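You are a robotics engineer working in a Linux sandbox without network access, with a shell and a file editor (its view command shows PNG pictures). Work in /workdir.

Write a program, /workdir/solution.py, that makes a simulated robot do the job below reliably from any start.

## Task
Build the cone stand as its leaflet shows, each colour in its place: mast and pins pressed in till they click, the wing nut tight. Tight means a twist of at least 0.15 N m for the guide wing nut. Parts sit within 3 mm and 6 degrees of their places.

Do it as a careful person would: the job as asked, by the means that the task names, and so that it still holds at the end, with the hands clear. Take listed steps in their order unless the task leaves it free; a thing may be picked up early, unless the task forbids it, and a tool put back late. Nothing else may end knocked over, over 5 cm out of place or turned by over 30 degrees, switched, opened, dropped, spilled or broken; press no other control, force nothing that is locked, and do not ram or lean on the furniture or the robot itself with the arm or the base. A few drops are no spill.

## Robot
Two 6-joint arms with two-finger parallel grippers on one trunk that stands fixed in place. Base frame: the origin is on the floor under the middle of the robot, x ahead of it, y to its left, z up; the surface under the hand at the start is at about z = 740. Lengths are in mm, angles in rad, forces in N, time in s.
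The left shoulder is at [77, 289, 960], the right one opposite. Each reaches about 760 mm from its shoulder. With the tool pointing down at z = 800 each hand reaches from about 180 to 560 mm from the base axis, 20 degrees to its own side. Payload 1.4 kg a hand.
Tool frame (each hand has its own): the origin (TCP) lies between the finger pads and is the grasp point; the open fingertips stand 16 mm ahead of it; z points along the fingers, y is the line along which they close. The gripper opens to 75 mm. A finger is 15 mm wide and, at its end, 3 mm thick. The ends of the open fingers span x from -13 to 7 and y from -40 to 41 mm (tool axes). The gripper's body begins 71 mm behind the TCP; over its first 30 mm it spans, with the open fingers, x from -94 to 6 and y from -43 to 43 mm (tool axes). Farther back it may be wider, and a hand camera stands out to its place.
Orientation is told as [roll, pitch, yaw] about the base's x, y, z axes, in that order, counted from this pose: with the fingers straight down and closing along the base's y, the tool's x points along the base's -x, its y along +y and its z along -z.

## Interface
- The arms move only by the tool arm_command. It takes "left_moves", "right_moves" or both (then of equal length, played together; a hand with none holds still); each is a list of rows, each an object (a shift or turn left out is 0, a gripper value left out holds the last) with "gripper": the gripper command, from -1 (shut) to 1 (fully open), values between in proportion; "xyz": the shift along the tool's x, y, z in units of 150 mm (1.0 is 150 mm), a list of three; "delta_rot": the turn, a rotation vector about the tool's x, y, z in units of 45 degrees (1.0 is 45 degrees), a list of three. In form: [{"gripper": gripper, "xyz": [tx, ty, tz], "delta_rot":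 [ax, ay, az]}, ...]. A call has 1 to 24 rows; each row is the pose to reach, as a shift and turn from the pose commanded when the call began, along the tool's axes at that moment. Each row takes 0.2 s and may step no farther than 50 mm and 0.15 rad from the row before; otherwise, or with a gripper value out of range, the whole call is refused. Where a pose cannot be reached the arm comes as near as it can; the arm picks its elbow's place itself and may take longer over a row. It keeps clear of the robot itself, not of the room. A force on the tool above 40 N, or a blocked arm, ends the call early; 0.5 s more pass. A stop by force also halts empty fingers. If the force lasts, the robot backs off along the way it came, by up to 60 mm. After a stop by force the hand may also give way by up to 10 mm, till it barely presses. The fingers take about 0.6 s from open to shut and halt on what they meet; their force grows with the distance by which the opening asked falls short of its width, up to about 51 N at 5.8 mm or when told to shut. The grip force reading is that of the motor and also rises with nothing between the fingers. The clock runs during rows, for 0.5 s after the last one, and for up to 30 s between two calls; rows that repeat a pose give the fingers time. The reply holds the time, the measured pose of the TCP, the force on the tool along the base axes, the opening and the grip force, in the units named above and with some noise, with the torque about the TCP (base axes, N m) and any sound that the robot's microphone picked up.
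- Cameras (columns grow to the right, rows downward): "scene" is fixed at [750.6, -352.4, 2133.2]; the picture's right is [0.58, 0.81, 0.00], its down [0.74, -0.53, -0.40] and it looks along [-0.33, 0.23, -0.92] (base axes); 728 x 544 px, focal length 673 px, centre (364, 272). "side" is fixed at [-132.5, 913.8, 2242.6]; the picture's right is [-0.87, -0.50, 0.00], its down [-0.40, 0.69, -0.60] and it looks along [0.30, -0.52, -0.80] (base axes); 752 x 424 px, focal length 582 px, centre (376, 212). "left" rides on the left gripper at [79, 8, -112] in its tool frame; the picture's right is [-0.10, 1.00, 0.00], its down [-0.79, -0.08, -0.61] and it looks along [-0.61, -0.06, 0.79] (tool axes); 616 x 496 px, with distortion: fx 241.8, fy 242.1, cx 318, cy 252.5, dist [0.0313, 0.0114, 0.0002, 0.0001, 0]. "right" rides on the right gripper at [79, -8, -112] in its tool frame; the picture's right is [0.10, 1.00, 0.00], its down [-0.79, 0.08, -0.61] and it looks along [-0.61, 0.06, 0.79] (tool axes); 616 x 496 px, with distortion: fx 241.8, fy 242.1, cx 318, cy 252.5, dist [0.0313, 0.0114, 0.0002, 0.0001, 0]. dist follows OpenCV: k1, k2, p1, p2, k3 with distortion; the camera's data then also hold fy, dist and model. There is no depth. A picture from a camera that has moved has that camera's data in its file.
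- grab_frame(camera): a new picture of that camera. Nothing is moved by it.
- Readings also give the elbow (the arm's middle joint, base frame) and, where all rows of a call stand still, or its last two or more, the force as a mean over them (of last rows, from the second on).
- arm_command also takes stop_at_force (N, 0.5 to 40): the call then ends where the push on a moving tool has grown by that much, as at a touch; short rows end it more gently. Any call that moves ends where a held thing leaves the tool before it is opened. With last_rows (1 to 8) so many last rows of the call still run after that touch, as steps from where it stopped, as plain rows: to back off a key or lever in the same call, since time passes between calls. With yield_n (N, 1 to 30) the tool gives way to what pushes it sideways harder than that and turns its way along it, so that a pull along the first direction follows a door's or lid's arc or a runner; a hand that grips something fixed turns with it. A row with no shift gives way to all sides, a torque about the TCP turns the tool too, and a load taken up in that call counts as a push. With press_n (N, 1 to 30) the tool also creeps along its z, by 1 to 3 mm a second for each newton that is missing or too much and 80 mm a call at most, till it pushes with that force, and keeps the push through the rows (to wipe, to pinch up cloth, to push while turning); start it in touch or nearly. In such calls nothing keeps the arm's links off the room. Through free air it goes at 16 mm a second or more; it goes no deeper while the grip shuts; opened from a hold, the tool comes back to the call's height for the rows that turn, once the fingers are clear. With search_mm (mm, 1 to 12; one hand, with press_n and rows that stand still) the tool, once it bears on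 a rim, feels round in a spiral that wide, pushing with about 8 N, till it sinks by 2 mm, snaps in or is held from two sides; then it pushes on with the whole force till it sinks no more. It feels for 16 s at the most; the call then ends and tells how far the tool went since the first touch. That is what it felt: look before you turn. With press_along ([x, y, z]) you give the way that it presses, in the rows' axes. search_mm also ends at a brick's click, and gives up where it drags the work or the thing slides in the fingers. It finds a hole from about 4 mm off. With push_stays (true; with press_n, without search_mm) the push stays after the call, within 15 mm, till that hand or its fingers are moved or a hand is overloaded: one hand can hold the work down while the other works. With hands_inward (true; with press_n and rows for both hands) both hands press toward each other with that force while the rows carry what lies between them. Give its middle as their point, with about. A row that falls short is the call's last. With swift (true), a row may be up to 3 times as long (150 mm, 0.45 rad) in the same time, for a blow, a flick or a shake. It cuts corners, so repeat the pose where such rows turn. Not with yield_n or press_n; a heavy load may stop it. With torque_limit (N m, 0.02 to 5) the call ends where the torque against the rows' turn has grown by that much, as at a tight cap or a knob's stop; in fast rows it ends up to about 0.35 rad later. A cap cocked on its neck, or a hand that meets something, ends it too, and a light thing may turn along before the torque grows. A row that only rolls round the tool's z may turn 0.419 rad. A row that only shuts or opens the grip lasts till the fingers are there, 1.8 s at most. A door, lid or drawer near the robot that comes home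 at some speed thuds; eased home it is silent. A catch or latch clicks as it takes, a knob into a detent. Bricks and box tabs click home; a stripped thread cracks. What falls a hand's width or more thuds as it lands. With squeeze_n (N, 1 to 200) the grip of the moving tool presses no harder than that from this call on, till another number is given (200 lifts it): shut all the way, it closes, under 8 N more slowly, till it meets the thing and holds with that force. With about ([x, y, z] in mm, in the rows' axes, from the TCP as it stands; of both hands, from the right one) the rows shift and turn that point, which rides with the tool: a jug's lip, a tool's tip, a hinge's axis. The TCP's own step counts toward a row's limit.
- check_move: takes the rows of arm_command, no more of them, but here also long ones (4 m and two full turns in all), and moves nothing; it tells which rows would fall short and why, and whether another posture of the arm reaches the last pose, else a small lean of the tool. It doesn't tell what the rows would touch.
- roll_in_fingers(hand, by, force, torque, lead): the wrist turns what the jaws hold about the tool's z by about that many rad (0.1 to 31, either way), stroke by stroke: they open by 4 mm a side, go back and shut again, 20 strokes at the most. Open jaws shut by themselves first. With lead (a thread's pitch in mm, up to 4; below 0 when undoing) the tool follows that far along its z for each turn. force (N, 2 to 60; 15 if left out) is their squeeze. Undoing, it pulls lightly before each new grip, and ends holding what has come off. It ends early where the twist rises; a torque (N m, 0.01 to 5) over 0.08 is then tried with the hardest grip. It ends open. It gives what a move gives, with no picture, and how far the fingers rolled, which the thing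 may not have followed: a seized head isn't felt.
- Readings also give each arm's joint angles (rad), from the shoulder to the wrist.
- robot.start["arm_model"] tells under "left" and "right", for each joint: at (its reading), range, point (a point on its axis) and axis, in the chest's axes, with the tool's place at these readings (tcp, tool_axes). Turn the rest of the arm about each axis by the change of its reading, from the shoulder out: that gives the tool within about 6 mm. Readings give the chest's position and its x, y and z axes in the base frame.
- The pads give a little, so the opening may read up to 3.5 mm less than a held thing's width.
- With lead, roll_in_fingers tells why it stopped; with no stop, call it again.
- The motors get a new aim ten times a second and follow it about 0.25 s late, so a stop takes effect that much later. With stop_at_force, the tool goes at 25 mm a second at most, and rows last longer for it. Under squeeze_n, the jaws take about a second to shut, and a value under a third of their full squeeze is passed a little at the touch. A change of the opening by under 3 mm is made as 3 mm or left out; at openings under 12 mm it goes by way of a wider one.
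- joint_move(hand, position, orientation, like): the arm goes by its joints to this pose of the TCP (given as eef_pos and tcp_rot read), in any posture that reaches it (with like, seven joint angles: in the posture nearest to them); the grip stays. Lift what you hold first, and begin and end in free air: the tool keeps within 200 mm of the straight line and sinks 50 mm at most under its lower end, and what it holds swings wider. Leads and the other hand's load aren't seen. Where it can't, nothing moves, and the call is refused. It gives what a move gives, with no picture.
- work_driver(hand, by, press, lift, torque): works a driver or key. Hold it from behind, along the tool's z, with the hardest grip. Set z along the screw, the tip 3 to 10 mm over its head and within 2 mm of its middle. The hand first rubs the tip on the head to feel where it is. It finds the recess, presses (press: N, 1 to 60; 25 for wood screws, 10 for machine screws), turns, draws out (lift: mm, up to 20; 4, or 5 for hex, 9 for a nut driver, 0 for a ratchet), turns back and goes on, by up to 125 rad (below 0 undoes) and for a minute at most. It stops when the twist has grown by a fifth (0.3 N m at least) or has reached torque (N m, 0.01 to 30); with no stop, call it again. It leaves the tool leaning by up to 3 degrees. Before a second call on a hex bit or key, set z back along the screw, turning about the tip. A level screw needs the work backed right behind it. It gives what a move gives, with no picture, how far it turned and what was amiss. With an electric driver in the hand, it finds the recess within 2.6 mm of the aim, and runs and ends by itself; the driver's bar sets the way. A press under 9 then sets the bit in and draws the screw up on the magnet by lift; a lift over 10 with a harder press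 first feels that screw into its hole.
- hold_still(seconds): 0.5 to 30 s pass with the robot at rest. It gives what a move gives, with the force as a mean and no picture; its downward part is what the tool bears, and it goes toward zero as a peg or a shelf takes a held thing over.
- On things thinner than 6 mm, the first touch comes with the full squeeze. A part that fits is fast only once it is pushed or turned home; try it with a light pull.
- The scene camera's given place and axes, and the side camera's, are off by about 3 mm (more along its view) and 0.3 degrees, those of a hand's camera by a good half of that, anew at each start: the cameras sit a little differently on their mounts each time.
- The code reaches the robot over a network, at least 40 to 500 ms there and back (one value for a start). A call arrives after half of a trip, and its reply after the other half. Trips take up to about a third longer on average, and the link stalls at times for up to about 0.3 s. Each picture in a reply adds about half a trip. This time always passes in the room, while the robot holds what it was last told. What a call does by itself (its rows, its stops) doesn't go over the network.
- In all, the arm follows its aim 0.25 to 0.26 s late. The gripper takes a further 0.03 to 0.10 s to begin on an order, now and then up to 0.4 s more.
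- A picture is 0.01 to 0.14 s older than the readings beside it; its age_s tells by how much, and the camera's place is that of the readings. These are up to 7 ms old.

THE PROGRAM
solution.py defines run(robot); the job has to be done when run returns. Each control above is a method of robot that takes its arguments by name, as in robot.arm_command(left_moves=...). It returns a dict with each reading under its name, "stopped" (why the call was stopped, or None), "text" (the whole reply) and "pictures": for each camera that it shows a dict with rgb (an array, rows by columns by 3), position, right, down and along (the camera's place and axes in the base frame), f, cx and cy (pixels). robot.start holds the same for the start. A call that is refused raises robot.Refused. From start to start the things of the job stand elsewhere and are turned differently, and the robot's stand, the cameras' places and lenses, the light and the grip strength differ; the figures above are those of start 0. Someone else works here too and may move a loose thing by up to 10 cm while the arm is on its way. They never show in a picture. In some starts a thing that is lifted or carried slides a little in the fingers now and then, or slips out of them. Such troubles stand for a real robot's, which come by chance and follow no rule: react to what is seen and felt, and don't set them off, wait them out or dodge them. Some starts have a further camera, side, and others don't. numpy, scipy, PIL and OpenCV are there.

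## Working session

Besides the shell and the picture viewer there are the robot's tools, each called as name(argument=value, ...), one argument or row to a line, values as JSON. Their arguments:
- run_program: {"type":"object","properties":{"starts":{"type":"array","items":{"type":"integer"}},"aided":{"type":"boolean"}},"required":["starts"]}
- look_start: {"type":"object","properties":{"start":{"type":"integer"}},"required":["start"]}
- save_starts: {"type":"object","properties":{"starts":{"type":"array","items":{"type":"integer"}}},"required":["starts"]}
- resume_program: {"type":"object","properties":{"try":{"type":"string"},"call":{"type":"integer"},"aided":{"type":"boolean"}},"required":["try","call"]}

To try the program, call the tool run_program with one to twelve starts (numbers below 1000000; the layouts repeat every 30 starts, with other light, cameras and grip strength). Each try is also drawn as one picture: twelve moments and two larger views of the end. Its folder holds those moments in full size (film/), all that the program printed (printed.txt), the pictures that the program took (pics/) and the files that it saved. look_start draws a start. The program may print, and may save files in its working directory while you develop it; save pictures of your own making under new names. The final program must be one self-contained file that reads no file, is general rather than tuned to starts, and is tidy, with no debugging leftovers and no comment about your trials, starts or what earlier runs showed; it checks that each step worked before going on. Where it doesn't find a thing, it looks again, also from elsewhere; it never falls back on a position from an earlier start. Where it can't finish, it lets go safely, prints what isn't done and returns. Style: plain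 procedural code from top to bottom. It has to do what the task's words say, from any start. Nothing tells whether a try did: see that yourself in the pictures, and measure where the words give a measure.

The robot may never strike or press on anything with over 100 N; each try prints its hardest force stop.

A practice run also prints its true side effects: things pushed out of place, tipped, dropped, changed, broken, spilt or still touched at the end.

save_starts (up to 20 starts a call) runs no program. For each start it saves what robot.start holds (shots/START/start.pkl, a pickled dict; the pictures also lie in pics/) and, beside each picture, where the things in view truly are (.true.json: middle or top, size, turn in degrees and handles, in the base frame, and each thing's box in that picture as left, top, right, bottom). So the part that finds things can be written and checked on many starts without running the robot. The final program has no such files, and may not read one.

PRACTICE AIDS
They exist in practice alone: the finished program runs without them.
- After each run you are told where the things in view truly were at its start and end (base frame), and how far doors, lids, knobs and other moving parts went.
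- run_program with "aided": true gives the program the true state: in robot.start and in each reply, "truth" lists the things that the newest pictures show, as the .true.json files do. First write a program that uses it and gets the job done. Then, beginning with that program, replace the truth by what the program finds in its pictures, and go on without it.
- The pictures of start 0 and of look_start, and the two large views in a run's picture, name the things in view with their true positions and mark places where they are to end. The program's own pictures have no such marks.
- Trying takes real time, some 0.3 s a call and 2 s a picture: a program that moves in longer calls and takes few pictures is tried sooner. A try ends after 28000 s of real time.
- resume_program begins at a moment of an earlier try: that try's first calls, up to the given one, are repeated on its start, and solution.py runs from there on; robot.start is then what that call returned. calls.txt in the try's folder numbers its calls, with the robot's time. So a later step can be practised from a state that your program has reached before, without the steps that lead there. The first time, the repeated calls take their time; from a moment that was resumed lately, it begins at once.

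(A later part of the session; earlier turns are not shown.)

```bash
cd /workdir; sed -n 380,729p src/c_vision.py
```

```text
def colour_match(picture, shape, poses, blur=0, most=60):
    """For each pose, from -1 to 1, whether the shape's faces have their colours. Chrome that mirrors the floor looks like it."""
    views = inverse(picture.pose) @ poses
    eyes = inverse(views)[:, None, :3, 3]
    total, weight = 0, 1e-6
    for colour, spots in shape.paint.items():
        spots = spots[::1 + len(spots) // most]
        sight = unit(eyes - spots[:, :3])
        facing = np.sum(sight * spots[:, 3:], -1)
        rising = np.sum((2 * facing[..., None] * spots[:, 3:] - sight) * poses[:, None, Z, :3], -1)
        facing = np.clip(facing, 0, 0.6) * (np.clip(0.5 + 3 * rising, -0.3, 1) if colour == 'chrome' else 1)
        points = apply(views, spots[:, :3])
        pixels = project(picture, points)
        counts = facing * in_sight(picture, points, pixels) * ~read_at(picture.taken, pixels)
        total = total + np.sum(counts * (2 * read_at(likeness(picture, colour, blur), pixels) - 1), 1)
        weight = weight + abs(facing).sum(1)
    return total / weight


def edge_match(picture, shape, poses, blur=0):
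    """For each pose, up to 1, whether the shape's edges are there."""
    views = inverse(picture.pose) @ poses
    samples, facing = outline(shape, inverse(views)[:, :3, 3], 1 + len(shape.edges) // 160)
    points = apply(views, samples[..., :3])
    pixels = project(picture, points)
    along = project(picture, apply(views, samples[..., :3] + samples[..., 3:])) - pixels
    length = np.linalg.norm(along, axis=-1) + 1e-6
    edge = read_at(grain(picture, blur), pixels)
    agrees = (edge[..., 0] * (along[..., 1] ** 2 - along[..., 0] ** 2) - 2 * edge[..., 1] * along[..., 0] * along[..., 1])
    weight = facing * np.sqrt(length)
    counts = weight * in_sight(picture, points, pixels) * ~read_at(picture.taken, pixels)
    return np.sum(counts * np.clip(agrees / length ** 2, -0.3, 1), 1) / (weight.sum(1) + 1e-6)


def mark_taken(picture, things):
    """Marks the pixels that these things account for. A deck stays free but for its edges."""
    taken = np.zeros(picture.depth.shape, np.uint8)
    for thing in things:
        view = inverse(picture.pose) @ pose(thing)
        if thing.model.deck:
            samples, facing = outline(thing.model, inverse(view)[:3, 3])
            ends = apply(view, samples[facing, None, :3] + samples[facing, None, 3:] * np.array([[-0.5], [0.5]]))
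            cv2.polylines(taken, project(picture, ends[ends[:, 0, Z] > 20]).round().astype(np.int32), False, 1, 2)
        for _, corners in thing.model.solids[bool(thing.model.deck):]:
            points = apply(view, corners + 8 * (thing.kind in ROUGH) * np.sign(corners - corners.mean(0)))
            if points[:, Z].min() > 20:
                hull = cv2.convexHull(project(picture, points).round().astype(np.int32))
                cv2.fillConvexPoly(taken, hull, 1)
                cv2.polylines(taken, [hull], True, 1, 2)
    picture.taken = taken > 0


def blur_for(picture, place, spread):
    """The blur that suits a search with this spread in mm."""
    pixels = spread * picture.lens.f[0] / np.linalg.norm(place - picture.pose[:3, 3])
    return (0, 1, 2, 4, 8)[np.searchsorted((1.2, 2.5, 5, 10), pixels)]


def match(pictures, shape, poses, spread=0.0):
    scores = 0
    for picture in pictures:
        blur = blur_for(picture, poses[0, :3, 3], spread)
        scores += in_lots(lambda lot: 0.5 * colour_match(picture, shape, lot, blur // 2) + edge_match(picture, shape, lot, blur), poses)
    return scores / len(pictures)


def climb(score, spread, rounds=6, count=120):
    """The step, drawn ever more narrowly from this spread (a matrix), that scores best."""
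    best = np.zeros(len(spread))
    for scale in np.geomspace(1, 0.06, rounds):
        steps = best + scale * world.random.normal(size=(count, spread.shape[1])) @ spread.T
        steps[0] = best
        scores = score(steps, scale)
        order = np.argsort(-scores)
        best = steps[order[:1 if scale < 0.07 else 4]].mean(0)
    return best, scores[order[0]]


def root(cov):
    values, vectors = np.linalg.eigh(cov)
    return vectors * np.sqrt(np.maximum(values, 0))


def nudge(rows, step):
    """Corrects the filter's values, not its doubts, so that these rows make that step."""
    correct(world.cov @ rows.T @ np.linalg.lstsq(rows @ world.cov @ rows.T, step, rcond=1e-12)[0])


def aim_roughly(picture):
    """Finds the pose of a camera that may be off by many pixels."""
    rows = sway(picture.camera)
    spread = root(rows @ world.cov @ rows.T)
    angle = np.linalg.norm(spread[3:5]) + np.linalg.norm(spread[:2]) / 400
    if angle * picture.lens.f[0] < 5:
        return
    mark_taken(picture, ())
    marks = [(thing, inverse(picture.pose) @ pose(thing)) for thing in known()
             if thing.kind not in ('table', 'pin', 'washer', 'nut') and thing.model.paint]

    def score(steps, scale):
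        cameras = picture.pose @ inverse(step_pose(steps))
        return sum(match([picture], thing.model, cameras @ view, 0.6 * scale * angle * np.linalg.norm(view[:3, 3]))
                   for thing, view in marks)

    nudge(rows, climb(score, spread, rounds=7, count=200)[0])
    picture.pose = pose(picture.camera)


def home_in(thing, pictures, sigmas, about=np.eye(4)):
    """If the thing matches the pictures clearly better close by, moves it there and loosens its pose."""
    start = pose(thing) @ about
    for picture in pictures:
        mark_taken(picture, ())
    reach = np.linalg.norm(sigmas[:3]) + 0.5 * np.linalg.norm(sigmas[3:]) * thing.model.radius

    def score(steps, scale):
        return (match(pictures, thing.model, start @ step_pose(steps) @ inverse(about), 0.4 * reach * scale)
                - 0.004 * np.sum(np.square(steps / (sigmas + 1e-9)), 1))

    step, best = climb(score, np.diag(sigmas), rounds=8)
    gain = best - score(np.zeros((1, 6)), 0.06)[0]
    log('  home', thing.kind, '%.2f gain %.2f' % (best, gain), step / doubt(1, 1))
    if gain > 0.08:
        thing.local = thing.local @ about @ step_pose(step) @ inverse(about)
        loosen(thing, 0.6 * sigmas, about)


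def edge_peaks(picture, pixels, normals, reach):
    """Offsets and strengths of the three clearest edges along each normal."""
    steps = np.arange(-2 * reach - 4, 2 * reach + 5) * 0.5
    profile = 0
    for aside in (-1, 0, 1):
        at = (pixels[:, None] + steps[:, None] * normals[:, None] + aside * normals[:, None, ::-1] * (-1, 1)).astype(np.float32)
        profile = profile + cv2.remap(picture.rgb, at[..., 0], at[..., 1], cv2.INTER_CUBIC, borderMode=cv2.BORDER_REPLICATE) / 3
    taps = np.arange(-3, 4) * 0.5
    kernel = taps * np.exp(-taps ** 2 / 0.845)
    slope = np.linalg.norm(cv2.filter2D(profile, -1, (kernel / (kernel @ taps))[None].astype(np.float32)), axis=2)[:, 3:-3]
    before, here, after = slope[:, :-2], slope[:, 1:-1], slope[:, 2:]
    peaks = np.where((here > before) & (here >= after), here, 0)
    offsets = steps[4:-4] + 0.25 * (before - after) / np.minimum(before - 2 * here + after, -1e-6)
    order = np.argsort(-peaks, 1)[:, :3]
    return np.take_along_axis(offsets, order, 1), np.take_along_axis(peaks, order, 1)


def trace(sight):
    """Pixels, normals and weights of a sight's samples, and how they move with the thing's pose."""
    view = sight.view @ step_pose(sight.step)
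    points = sight.samples[:, :3]
    seen = apply(view, points)
    pixels = project(sight.picture, seen)
    along = project(sight.picture, apply(view, points + sight.samples[:, 3:])) - pixels
    normals = unit(along[:, ::-1] * (1, -1))
    moves = np.stack([np.sum((project(sight.picture, seen + 0.01 * axis) - pixels) * normals, 1) / 0.01
                      for axis in view[:3, :3].T], 1)
    sight.pixels, sight.normals, sight.weights = pixels, normals, np.minimum(np.linalg.norm(along, axis=1) / 2, 1)
    sight.moves = np.hstack([moves, np.cross(points, moves)])


def sights_of(picture, things):
    """The edges that the picture should show, thing by thing."""
    eye = picture.pose[:3, 3]
    marks = [(thing, pose(thing), sway(thing), np.eye(4)) for thing in things]
    arm = world.arms.get(picture.name)
    if arm and not arm.load and arm.opening > 20:
        marks += [(tip, pose(arm.tool), sway(arm.tool), tip.local) for tip in arm.fingers]
    sights = []
    for thing, T, rows, inner in marks:
        view = inverse(picture.pose) @ T
        samples, facing = outline(thing.model, inverse(view @ inner)[:3, 3])
        samples = np.hstack([apply(inner, samples[:, :3]), samples[:, 3:] @ inner[:3, :3].T])
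        if thing.kind != 'finger':
            seen = apply(view, samples[:, :3])
            facing &= in_sight(picture, seen, project(picture, seen)) & (abs(apply(T, samples[:, :3])[:, Z] - TABLE + 14) > 15.3)
        if facing.sum() >= 8:
            sights.append(Record(picture=picture, thing=thing, view=view, samples=samples[facing], step=np.zeros(6),
                                 rows=rows - carry_over(view) @ sway(picture.camera), points=apply(T, samples[facing, :3])))
    if not sights:
        return []
    points = np.vstack([sight.points for sight in sights])
    covered = np.any([hidden_by(thing, eye, points, 0.4) for thing in known()], 0)
    for sight, lost in zip(sights, np.split(covered, np.cumsum([len(sight.points) for sight in sights]))):
        sight.samples = sight.samples[~lost]
    return [sight for sight in sights if len(sight.samples) >= 8]


def sight_floor(sight):
    """The doubt that stays however many samples agree, since light and blur shift whole edges."""
    centre = sight.samples[:, :3].mean(0)
    ray = centre - inverse(sight.view)[:3, 3]
    distance = np.linalg.norm(ray)
    spread = sight.pixels - sight.pixels.mean(0)
    size, width = np.sqrt(np.mean(spread ** 2)) + 1, np.mean(abs(np.sum(spread * sight.normals, 1))) + 1
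    axes = shift(*centre)
    axes[:3, :3] = np.linalg.svd(ray[None])[2][::-1].T
    axes[:3, X] *= np.linalg.det(axes[:3, :3])
    across = distance / sight.picture.lens.f[0]
    floor = carry_over(inverse(axes)) * 0.2 * np.array([across, across, distance / width, 2 / size, 2 / size, 0.7 / size])
    return floor @ floor.T


def fit(pictures, things=None, trial=False):
    """Fits the filter to pictures of one moment, unless it is a trial. Returns for each thing how well and how much it was seen."""
    things = known() if things is None else things
    sights = [sight for picture in pictures for sight in sights_of(picture, [t for t in things if t.kind not in ROUGH])]
    if not sights:
        return {}
    rows = np.vstack([sight.rows for sight in sights])
    prior = rows @ world.cov @ rows.T
    for i, sight in enumerate(sights):
        sight.block = slice(6 * i, 6 * i + 6)
        trace(sight)
        prior[sight.block, sight.block] += sight_floor(sight)
        sight.spread = np.sqrt(np.sum(sight.moves @ prior[sight.block, sight.block] * sight.moves, 1)).clip(0.5, 5)
        sight.trusted = True
    scales = [scale for scale in (1, 0.6, 0.35, 0.2) if scale * max(sight.spread.max() for sight in sights) > 0.8] + [0, 0]
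    for last, scale in enumerate(scales, 1 - len(scales)):
        for sight in sights:
            trace(sight)
            sight.kernel = np.maximum(scale * sight.spread, 0.55)[:, None]
            offsets, strengths = edge_peaks(sight.picture, sight.pixels, sight.normals, int(2 * sight.kernel.max() + 1.5))
            sight.offsets = offsets + (sight.moves @ sight.step)[:, None]
            sight.merits = np.clip((strengths - 3) / 10, 0, 1) * strengths / np.maximum(strengths[:, :1], 1e-6)
        for _ in range(3):
            certainty, pull = np.zeros(prior.shape), np.zeros(len(prior))
            for sight in sights:
                odds = sight.merits * np.exp(-0.5 * ((sight.offsets - (sight.moves @ sight.step)[:, None]) / sight.kernel) ** 2)
                odds /= odds.sum(1, keepdims=True) + 0.1
                sight.quality = odds.sum(1) @ sight.weights / (sight.weights.sum() + 1e-6)
                sight.trusted &= last < 0 or sight.quality > 0.33
                weights = sight.trusted * 0.3 * sight.weights / sight.kernel[:, 0] ** 2
                certainty[sight.block, sight.block] = sight.moves.T @ (sight.moves * (weights * odds.sum(1))[:, None])
                pull[sight.block] = sight.moves.T @ (weights * np.sum(odds * sight.offsets, 1))
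            system = np.eye(len(prior)) + certainty @ prior
            lever = np.linalg.solve(system, pull)
            for sight in sights:
                sight.step = prior[sight.block] @ lever
    if not trial:
        gain = world.cov @ rows.T
        correct(gain @ lever)
        world.cov -= gain @ np.linalg.solve(system, certainty) @ gain.T
        world.cov = (world.cov + world.cov.T) / 2
    verdicts = {}
    for picture in pictures:
        picture.pose, picture.sights = pose(picture.camera), [sight for sight in sights if sight.picture is picture]
    for sight in sights:
        good, amount = verdicts.get(sight.thing, (0, 0))
        verdicts[sight.thing] = (good + sight.quality * sight.weights.sum(), amount + sight.weights.sum())
    return {thing: (good / (amount + 1e-6), amount) for thing, (good, amount) in verdicts.items()}


ROUGH = ('table', 'leaflet', 'neighbours', 'trunk')


# ---------------------------------------------------------------- searching

def floor_under(points, without=None):
    """The height of the table, or of the deck that lies on it, under these points."""
    height = np.full(points.shape[:-1], TABLE)
    for thing in known():
        if thing.model.deck and thing is not without:
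            half_x, half_y, top = thing.model.deck
            local = apply(inverse(pose(thing)), points)
            height = np.where((abs(local[..., X]) < half_x) & (abs(local[..., Y]) < half_y), TABLE + top, height)
    return height


def laid_down(thing, poses):
    """The poses, raised or lowered till the thing touches what is under it."""
    skin = apply(poses, thing.model.skin)
    floor = TABLE if thing.model.deck or thing.kind in ROUGH else floor_under(skin, thing)
    return shift(z=np.max(floor - skin[..., Z], -1) - 30 * (thing.kind == 'table')) @ poses


def on_table(points):
    local = apply(inverse(pose(known('table')[0])), points)
    return (abs(local[..., X] - 415) < 407) & (abs(local[..., Y] + 437) < 429)


def search(thing, pictures, centre, radius, rests=None, yaws=None, seeds=6):
    """Looks for the thing lying about. Returns guesses (score, pose, doubts), the best one first."""
    shape = thing.model
    centred = shift(*-shape.middle)
    pitch = float(np.clip(shape.radius / 9, 3, 12)) if thing.kind not in ('mast', 'guide', 'rack', 'pin') else 5.0
    x, y = np.meshgrid(*[np.arange(-r, r + 1, pitch) for r in np.broadcast_to(radius, 2)])
    places = np.c_[x.ravel(), y.ravel(), 0 * x.ravel()] + (*centre[:2], 0)
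    fixture = shape.deck or thing.kind in ROUGH
    places = places if fixture else places[on_table(places)]
    places[:, Z] = TABLE if fixture else floor_under(places, thing)
    for picture in pictures:
        mark_taken(picture, [other for other in known() if other is not thing and other.kind not in ('table', 'neighbours')
                             and not (other.kind == 'rack' and thing.kind in ('mast', 'guide'))])
    found = []
    for rest in (shape.rests if rests is None else rests) if len(places) else ():
        period = 2 * np.pi / (1 if abs(rest[Z, Z]) < 0.999 else shape.repeats or 1e9)
        turns = np.arange(0, period, np.clip(1.3 * pitch / shape.radius, 3 * DEG, 20 * DEG)) if yaws is None else yaws
        lying = shift(z=-apply(rest @ centred, shape.skin)[:, Z].min() - 30 * (thing.kind == 'table')) @ rest @ centred
        height = (lying @ np.r_[shape.middle, 1])[Z]
        fits = 0
        for picture in pictures:
            points = apply(inverse(picture.pose), places + (0, 0, height))
            pixels = project(picture, points)
            size = int(np.clip(0.3 * shape.radius * picture.lens.f[0] / np.abs(points[:, Z]).mean(), 2, 12))
            hints = cv2.dilate(likeness(picture, next(iter(shape.paint)), 1) * ~picture.taken, np.ones((size, size)))
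            fits = fits + read_at(hints, pixels) * in_sight(picture, points, pixels)
        likely = places if fixture else places[fits > 0.4 * fits.max()]
        likely = likely[world.random.permutation(len(likely))[:6000]]
        for yaw in turns if len(likely) else ():
            poses = shift(*likely.T) @ turn(Z, yaw) @ lying
            scores = in_lots(lambda lot: sum(colour_match(picture, shape, lot, blur_for(picture, likely[0], pitch / 2), 24)
                                             for picture in pictures), poses)
            poses = poses[np.argsort(-scores)[:30 + 1500 // len(turns)]]
            scores = match(pictures, shape, poses, pitch / 2)
            found += [(scores[i], poses[i].copy(), rest, height) for i in np.argsort(-scores)[:3 + 40 // len(turns)]]
    chosen = []
    for _, T, rest, height in sorted(found, key=lambda entry: -entry[0]):
        if len(chosen) < seeds and all(mismatch(shape, T, other) > 0.35 * min(shape.radius, 60) for other, _, _ in chosen):
            chosen.append((T, rest, height))
    return sorted((settle_guess(thing, pictures, *guess, pitch) for guess in chosen), key=lambda entry: -entry[0])


def mismatch(shape, A, B):
    """How far apart two poses of a shape are."""
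    return np.linalg.norm(apply(A, shape.skin[::5]) - apply(B, shape.skin[::5]), axis=1).mean()


def settle_guess(thing, pictures, T, rest, height, pitch):
    """Refines a guess. A thing may lean where it lies at the edge of a deck."""
    shape = thing.model
    middle = shift(*apply(T, shape.middle[None])[0])
    around = floor_under(apply(T, shape.skin[None] + 4 * round_about(4)[:, None]), thing)
    leans = np.ptp(around) > 0 and not shape.deck and thing.kind not in ('mast', *ROUGH)
    spread = doubt((0.7 * pitch, 0.7 * pitch, 0), (10 * leans, 10 * leans, np.clip(50 * pitch / shape.radius, 2, 12)))

    def poses(steps):
        return laid_down(thing, middle @ step_pose(steps) @ inverse(middle) @ T)

    def score(steps, scale):
        tried = poses(steps)
        centres = apply(tried, shape.middle[None])[:, 0]
        propped = np.maximum(centres[:, Z] - height - floor_under(centres, thing), 0) * leans
        unusual = 0.1 * (rest is not shape.rests[0] and thing.kind != 'nut')
        return match(pictures, shape, tried, 0.7 * pitch * scale) - unusual - 0.005 * propped - 0.08 * np.hypot(steps[:, 3], steps[:, 4])

    step, best = climb(score, np.diag(spread), rounds=12 if leans else 6)
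    tilted = np.hypot(step[3], step[4]) > 5 * DEG
    step[3:5] *= tilted
    T = poses(step[None])[0]
    lean = 6 if tilted else 3 if leans or thing.kind == 'nut' else 0.15
    sigmas = doubt((2, 2, 0.1 + lean / 4), (lean, lean, np.clip(150 / shape.radius, 1, 6)))
    return best, T, np.concatenate([np.sqrt(T[:3, :3].T ** 2 @ half ** 2) for half in (sigmas[:3], sigmas[3:])])
```

```bash
cd /workdir; cat src/d_motion.py src/e_survey.py
```

```text
# ---------------------------------------------------------------- room to move

def gaps_to(thing, centres, radii):
    """The gap between a thing and each ball."""
    shape = thing.model
    local = apply(inverse(pose(thing)), centres)
    gaps = np.linalg.norm(local - shape.middle, axis=-1) - shape.radius
    near = gaps - radii < 40
    gaps[near] = np.maximum.reduceat(local[near] @ shape.planes[:, :3].T - shape.planes[:, 3], shape.firsts, 1).min(1)
    return gaps - radii


def hand_gaps(arm, tools, opening, skip=(), other=True, berth=5.0):
    """The room round the hand and arm at each of these reachable tool poses. All but the fingers get a berth."""
    balls = hand_balls(arm.hand, opening)
    balls[2 * len(FINGER_BALLS):, 3] += berth
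    frames = true_links(arm, joints_at(arm, tools))
    hand, (centres, radii) = apply(tools, balls[:, :3]), arm_balls(frames)
    own = np.concatenate([apply(frames[0], COLUMN), apply(frames[1], LINK_BALLS[1][:, :3])], 1)
    gaps = (np.linalg.norm(hand[:, ::-3, None] - own[:, None], axis=3).min(2) - balls[::-3, 3]).min(1) - 62
    return np.minimum(gaps, ball_gaps(arm, np.concatenate([hand, centres], 1), np.r_[balls[:, 3], radii + berth], skip, other))


def ball_gaps(arm, centres, radii, skip=(), other=True):
    gaps = np.full(len(centres), 40.0)
    low, high = centres.min((0, 1)) - 100, centres.max((0, 1)) + 100
    for thing in known():
        middle = apply(pose(thing), thing.model.middle[None])[0]
        if thing not in skip and np.linalg.norm(np.clip(middle, low, high) - middle) < thing.model.radius:
            gaps = np.minimum(gaps, gaps_to(thing, centres, radii).min(1))
    if other:
        others, sizes = robot_balls(world.arms[OTHER[arm.hand]])
        for centre, size in zip(others, sizes):
            if (centre > low).all() and (centre < high).all():
                gaps = np.minimum(gaps, (np.linalg.norm(centres - centre, axis=2) - radii).min(1) - size - 8)
    return gaps


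def path_gaps(arm, joints):
    """The room round the arm and what it holds at each of these true joint angles."""
    tools = true_links(arm, joints)[6] @ arm.tool.local
    load = arm.load
    gaps = hand_gaps(arm, tools, arm.opening, (load,))
    if load:
        gaps = np.minimum(gaps, ball_gaps(arm, apply(tools @ load.local, load.model.skin), 0.0, (load,)))
    return gaps


def reach_room(arm, tools):
    return joint_room(readings_for(arm, joints_at(arm, tools)))


def between(arm, a, b, step, turn_step):
    """Joint angles from a to b, so many that the tool and wrist step no farther than given."""
    tools = links(arm.hand, np.linspace(a, b, 13))[6]
    steps = pose_step(inverse(tools[:-1]) @ tools[1:])
    count = 12 * max(np.linalg.norm(steps[:, :3], axis=1).max() / step, np.linalg.norm(steps[:, 3:], axis=1).max() / turn_step)
    return np.linspace(a, b, int(max(count, abs(b - a).max() / turn_step)) + 2)[1:]


def route(arm, goal, margin=18.0):
    """Corners, as true joint angles, of a free way to the goal. Close to its ends less room will do."""
    start = true_joints(arm, arm.q)
    ends = np.array([start, goal])
    end_tools, end_gaps = links(arm.hand, ends)[6], path_gaps(arm, ends)

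    def free(a, b):
        joints = between(arm, a, b, 14, 0.07)
        apart = inverse(end_tools)[:, None] @ links(arm.hand, joints)[6]
        distances = np.linalg.norm(apart[..., :3, 3], axis=-1) + 40 * np.linalg.norm(apart[..., :3, :3] - np.eye(3), axis=(2, 3))
        return (path_gaps(arm, joints) > np.minimum(margin, (end_gaps[:, None] - 2 + 0.15 * distances).min(0))).all()

    def exits(end, tool):
        count = 50
        rises = world.random.uniform((-150, -60, 0), (40, 60, 220), (count, 3)) * np.linspace(0.25, 1.2, count)[:, None]
        rises[:4] = (0, 0, 40), (0, 0, 90), (-30, 0, 150), -80 * tool[:3, Z]
        pitches = world.random.uniform(0, 0.6, count) * (np.arange(count) >= 4)
        joints = np.vstack([np.r_[end[0], PARKED[1:]], solve_joints(arm.hand, shift(*rises.T) @ tool @ turn(Y, -pitches))])
        joints = joints[joint_room(joints) > 0.03]
        return joints[path_gaps(arm, joints) > margin / 2][:20]

    if free(start, goal):
        return [goal]
    nodes = np.vstack([ends, exits(start, end_tools[0]), exits(goal, end_tools[1])])
    lengths = np.linalg.norm(nodes[:, None] - nodes, axis=2) + 0.3
    lengths[0, 1] = lengths[1, 0] = np.inf
    cleared, failures = np.zeros(lengths.shape, bool), np.zeros(len(nodes))
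    for _ in range(120):
        distances, previous = dijkstra(lengths + ~cleared * (failures[:, None] + failures), indices=1, return_predecessors=True)
        if np.isinf(distances[0]):
            break
        way = [0]
        while way[-1] != 1:
            way.append(previous[way[-1]])
        for i, j in zip(way, way[1:]):
            if not (cleared[i, j] or free(nodes[i], nodes[j])):
                lengths[i, j] = lengths[j, i] = np.inf
                failures[[i, j]] += 0.3
                break
            cleared[i, j] = cleared[j, i] = True
        else:
            return list(nodes[way[1:]])
    return None


# ---------------------------------------------------------------- moving

FRICTION = np.array([[0.26, 0.1, 0.1, 0.3, 0.36, 0.28], [0, 0.065, 0.045, 0.15, 0, 0]]) * DEG  # idle, and per N m of load
STIFFNESS = np.array([80.0, 80, 80, 10, 10, 10])  # N m per rad
PARKED = np.array([-1.4, -0.5, 1.75, 1.0, np.pi / 2, 0.0])


def rows_for(arm, commands, opening=None):
    """The rows of a call for these joint angles. Steps that are too long for one row are halved."""
    chain = np.vstack([arm.q + arm.lead, commands])
    tools = links(arm.hand, chain)[6]
    steps = pose_step(inverse(tools[:-1]) @ tools[1:])
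    long = (np.linalg.norm(steps[:, :3], axis=1) > 48) | (np.linalg.norm(steps[:, 3:], axis=1) > 0.145)
    commands = np.insert(commands, np.flatnonzero(long), (chain[:-1] + chain[1:])[long] / 2, 0)
    steps = pose_step(inverse(tools[0]) @ links(arm.hand, commands)[6])
    rows = [{'xyz': (step[:3] / 150).tolist(), 'delta_rot': (step[3:] / (np.pi / 4)).tolist()} for step in steps]
    if opening is not None:
        rows[0]['gripper'] = float(np.clip(opening / 37.5 - 1, -1, 1))
    return rows


def lose_load(arm):
    thing, arm.load = arm.load, None
    thing.last_seen = pose(thing)[:3, 3]
    thing.local = thing.parent = None
    raise Trouble(f'the {thing.kind} is not in the fingers')


def command(arm, commands, opening=None, **options):
    """One call. The lead is how far the command lies beyond the readings."""
    try:
        reply = note(world.robot.arm_command(**{arm.hand + '_moves': rows_for(arm, commands, opening)}, **options))
    except world.robot.Refused as refusal:
        raise Trouble(f'a move of the {arm.hand} arm was refused ({refusal})')
    if 'out of reach' in reply['text']:
        reply['stopped'] = reply['stopped'] or 'short'
    arm.lead = np.zeros(6) if reply['stopped'] else commands[-1] - arm.q
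    if arm.load and arm.opening < 0.4 * arm.width:
        lose_load(arm)
    return reply


def play(arm, joints, opening=None, touching=False, **options):
    """Leads the arm through true joint angles, a row each, making up for friction and play. Ends at a stop.
    In free air, most of what the arm then falls short by is put down to its droop."""
    for part in np.array_split(joints, 1 + (len(joints) - 1) // 20):
        before, slack, commands = true_joints(arm, arm.q), arm.slack, []
        frictions = FRICTION[0] + FRICTION[1] * abs(weight_torques(arm.hand, part))
        lead = arm.lead
        for wanted, reading, friction in zip(part, readings_for(arm, part), frictions):
            lead = np.clip(lead + 3 * (wanted - before), -friction, friction)
            slack = np.clip(slack + (wanted - before) / (0.1 * DEG), -1, 1)
            commands.append(reading + lead + arm.errors[2] * (slack - arm.slack))
            before = wanted
        reply = command(arm, np.array(commands), opening, **options)
        if reply['stopped']:
            break
        if not touching:
            arm.lead = 0.7 * lead + 0.3 * arm.lead
    return reply


def push(arm, force, drop=0.0):
    """Pushes straight down on the gripped point. Each soft joint is commanded as far ahead as its share of the force asks."""
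    here = pose(arm.tool)
    J = jacobian(arm.hand, arm.q)
    wrench = np.r_[0, 0, -force, np.cross(here[:3, :3] @ arm.grip_point, (0, 0, -force))]
    goal = arm.q + np.linalg.solve(J, (0, 0, -drop, 0, 0, 0)) + J.T @ wrench / 1000 / STIFFNESS
    return command(arm, np.vstack([between(arm, arm.q + arm.lead, goal, 12, 0.05), goal, goal]))


def travel(arm, goal, opening=None):
    """Goes through free air to true joint angles."""
    for _ in range(3):
        corners = None if np.isnan(goal).any() else route(arm, goal) or route(arm, goal, 12) or route(arm, goal, 7)
        if corners is None:
            raise Trouble(f'no free way for the {arm.hand} arm')
        legs = [between(arm, a, b, 36, 0.11) for a, b in zip([true_joints(arm, arm.q)] + corners, corners)]
        if not play(arm, np.vstack([np.vstack([leg, leg[-1]]) for leg in legs]), opening)['stopped']:
            return
    raise Trouble(f'the {arm.hand} arm is held up')


def glide(arm, T, step=10.0, **options):
    """Moves the tool straight to T."""
    here = pose(arm.tool)
    way = pose_step(inverse(here) @ T)
    count = int(max(np.linalg.norm(way[:3]) / step, np.linalg.norm(way[3:]) / (0.006 * step))) + 1
    joints = joints_at(arm, blend(here, T, np.arange(1, count + 1) / count))
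    if joint_room(joints).min() < -0.04:
        raise Trouble(f'the {arm.hand} arm cannot reach')
    return play(arm, np.vstack([joints, joints[-1]]), **options)


def settle(arm, T, point, slack, tries=4):
    """Glides to T again and again till a point of the tool is within the slack, given along the base's axes."""
    for _ in range(tries):
        off = apply(pose(arm.tool), point[None])[0] - apply(T, point[None])[0]
        log('      off', off)
        if np.linalg.norm(off / slack) < 1:
            return True
        glide(arm, T, 5)
    return False


def fold(arm, swing=-0.35):
    """Folds the arm up, swung outward at least so far."""
    if arm.q[0] > swing + 0.1 or abs(arm.q - PARKED)[1:].max() > 0.2:
        travel(arm, np.r_[swing, PARKED[1:]])


def make_way(arm):
    fold(world.arms[OTHER[arm.hand]])


# ---------------------------------------------------------------- looking

def sight_lines_free(eyes, points, arm):
    """For each eye, the share of the points that neither a thing nor this arm hides."""
    starts, ends = np.repeat(eyes, len(points), 0), np.tile(points, (len(eyes), 1))
    hidden = np.any([hidden_by(thing, starts, ends, 0.5) for thing in known()], 0)
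    rays = ends - starts
    for centre, radius in zip(*robot_balls(arm)):
        nearest = np.clip(np.sum(rays * (centre - starts), 1) / np.sum(rays * rays, 1), 0, 1)
        hidden |= np.linalg.norm(starts + nearest[:, None] * rays - centre, axis=1) < radius
    return 1 - hidden.reshape(len(eyes), -1).mean(1)


def view_poses(arm, point, distances, pitches):
    """Tool poses from which the hand's camera has the point in the clear part of its picture."""
    yaws, pitches, distances, rises = (a.ravel() for a in np.meshgrid(np.arange(0, 360, 15) * DEG, np.array(pitches) * DEG,
                                                                    distances, (0.25, 0.6)))
    seen = apply(world.cameras[arm.hand].local, unit(np.c_[0 * rises, -rises, 1 + 0 * rises]) * distances[:, None])
    tools = tool_pose(point, yaws, pitches) @ shift(*-seen.T)
    return tools[reach_room(arm, tools) > 0.08]


def look_at(arm, point, distance=200.0, unlike=(), steep=1.0):
    """Takes a picture of the place from a free spot, if it can from another direction than the given ones."""
    tools = view_poses(arm, point, distance * np.array([1, 1.25, 1.6]), (-15, 0, 15, 30, 45, 60))
    if not len(tools):
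        return None
    eyes = (tools @ world.cameras[arm.hand].local)[:, :3, 3]
    sights = unit(eyes - point)
    joints = joints_at(arm, tools)
    costs = (np.linalg.norm(eyes - point, axis=1) / distance + 1.5 * abs(steep - sights[:, Z]) + 0.15 * abs(joints - arm.q).max(1)
             - 2 * sight_lines_free(eyes, point + 12 * round_about(4) + (0, 0, 25 * (steep == 1)), world.arms[OTHER[arm.hand]]))
    for direction in unlike:
        costs += 3 * np.maximum(abs(sights @ direction) - 0.5, 0) ** 2 + 6 * np.maximum(sights @ direction - 0.85, 0)
    order = np.argsort(costs)[:200]
    for i in order[path_gaps(arm, joints[order]) > 25][:4]:
        if route(arm, joints[i]):
            travel(arm, joints[i])
            picture, = photograph(arm.hand)
            aim_roughly(picture)
            picture.direction = sights[i]
            return picture
    return None


# ---------------------------------------------------------------- finding everything

FAN = np.arange(-12, 13, 3) * DEG
ENOUGH = {'table': -1, 'leaflet': -1, 'rack': 0.25, 'nut': 0.35, 'dish': 0.6, 'white': 0.55, 'base': 0.65}
LOOSE = ('holder',) * 3 + ('dish',) * 3 + CONE_COLOURS + ('collar',)


def middle_of(thing):
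    return apply(pose(thing), thing.model.middle[None])[0]


def follow_mast(mast, picture):
    """The mast's sides do not tell where it ends, so its colour is followed along it. Its tenon shows which way it points."""
    view = inverse(picture.pose) @ pose(mast)
    face = 5 * round_about(4)[np.argmax(round_about(4) @ inverse(view)[:3, 3])]
    points = apply(view, face + np.outer(np.arange(-40, MAST_LENGTH + 40), (0, 0, 1)))
    pixels = project(picture, points)
    cream = in_sight(picture, points, pixels) * (2 * read_at(likeness(picture, 'cream'), pixels) - 1)
    offsets = np.arange(-40, 41)
    offset = offsets[np.argmax(np.convolve(cream, np.ones(int(MAST_LENGTH)), 'valid') - 0.1 * abs(offsets))]
    log('follow', offset)
    if abs(offset) > 1:
        mast.local = mast.local @ shift(z=offset)
        loosen(mast, doubt((0, 0, 1.5), 0))


def find(thing, pictures, centre, radius, **options):
    """Searches for the thing and, if it is seen well enough, takes its pose into the filter."""
    guesses = search(thing, pictures, np.array(centre, float), radius, **options)
    guesses = [guess for guess in guesses if guess[0] > max(ENOUGH.get(thing.kind, 0.5), guesses[0][0] - 0.1)]
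    if not guesses:
        return False

    def merit(guess):
        put_seen(thing, *guess[1:], pictures[-1].camera)
        return guess[0] + 0.5 * fit(pictures[-1:], [thing], trial=True).get(thing, (0, 0))[0]

    put_seen(thing, *max(guesses, key=merit)[1:], pictures[-1].camera)
    fit(pictures[-1:], [thing])
    if thing.kind == 'mast':
        follow_mast(thing, pictures[-1])
    return True


def find_missing(pictures):
    """Searches the pictures for everything whose place is not known."""
    middle = pose(world.base)[:3, 3]
    for thing in world.things:
        if thing.local is None and thing.kind in ('board', 'rack'):
            find(thing, pictures, middle + ((-60, -290, 0) if thing.kind == 'board' else (-160, 0, 0)), 100, yaws=FAN)
            if thing.local is not None and thing.kind == 'board':
                stock_board(thing)
        elif thing.local is None and thing.kind in LOOSE + ('mast', 'guide'):
            find(thing, pictures, middle + (60, -20, 0), (330, 480), rests=thing.model.rests[:1])


def stock_board(board):
    """Pins, pads and washer have their places on the board."""
    for kind, x, spread, z in (('pin', 135, 68, 22), ('pad', -30, 72, 17), ('washer', -110, 0, 17)):
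        for y in {-spread, 0, spread}:
            thing = add_thing(kind)
            put(thing, shift(x, y, z), doubt((1.2, 1.2, 0.5), 0.7), board)
            attach(thing, None)


def first_look(pictures):
    """Finds what a picture from above shows."""
    world.base = add_thing('base')
    if not find(world.base, pictures, (500, 0), (170, 230), yaws=FAN):
        raise Trouble('the base is not to be seen')
    middle = pose(world.base)[:3, 3]
    table = add_thing('table')
    find(table, pictures, middle + (165, -215, 0), 48, yaws=[0.0])
    add_thing('neighbours', np.eye(4), parent=table)
    find(add_thing('leaflet'), pictures, middle + (250, 0, 0), (70, 90), yaws=FAN)
    for kind in ('board', 'rack', 'mast', 'guide', 'nut') + LOOSE:
        add_thing(kind)
    find_missing(pictures)


def review(pictures):
    """Fits the pictures, and searches for things that are not where they should show. Returns what was seen."""
    verdicts = fit(pictures)
    for thing, (quality, amount) in list(verdicts.items()):
        if quality > 0.55 or amount < 15 or thing.kind == 'finger' or thing.parent is not None:
            continue
        mark_taken(pictures[-1], ())
        if quality > 0.4 or colour_match(pictures[-1], thing.model, pose(thing)[None])[0] > -0.2:
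            loosen(thing, doubt((1, 1, 0), (0, 0, 50 / thing.model.radius)))
        elif find(thing, pictures, middle_of(thing), 110):
            verdicts.update(fit(pictures, [thing]))
    return {thing for thing, (quality, amount) in verdicts.items() if quality > 0.45 and amount > 8}


def nearest_arm(point):
    return world.arms['left' if point[Y] > 0 else 'right']


def examine(thing, point, radius):
    """Searches for a small thing from close above. A second picture, from the side, confirms it and tells how it leans."""
    arm = nearest_arm(point)
    thing.local = None
    make_way(arm)
    above = look_at(arm, point, max(150, 2.2 * radius))
    if not above:
        return False
    review([above])
    if not find(thing, [above], point, radius, seeds=10):
        return False
    middle = shift(*thing.model.middle)
    loosen(thing, doubt(0.5, 5), middle)
    aslant = look_at(arm, middle_of(thing), 135, [above.direction], steep=0.8) or above
    fit([aslant], [other for other in known() if other is not thing])
    home_in(thing, [aslant], doubt(1.2, 8), middle)
    quality, amount = fit([aslant], [thing]).get(thing, (0, 0))
    if quality < 0.5 or amount < 40:
        thing.local = None
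    return thing.local is not None


def survey():
    """Folds the arms away, finds the things from above and lets each hand's camera learn its arm's errors."""
    for arm in world.arms.values():
        start = true_joints(arm, arm.q)
        folded = np.r_[start[0], PARKED[1:]]
        play(arm, np.vstack([between(arm, start, folded, 36, 0.11), between(arm, folded, PARKED, 36, 0.11)]))
    first_look(photograph('scene'))
    middle = pose(world.base)[:3, 3]
    for hand, arm in world.arms.items():
        make_way(arm)
        directions = []
        for offset, distance in (((-20, 130, 0), 360), ((60, 240, 0), 280), ((-120, 100, 0), 260)):
            picture = look_at(arm, middle + np.array(offset) * (1, SIDE[hand], 1), distance, directions)
            if picture:
                directions.append(picture.direction)
                review([picture])
                find_missing([picture])
```

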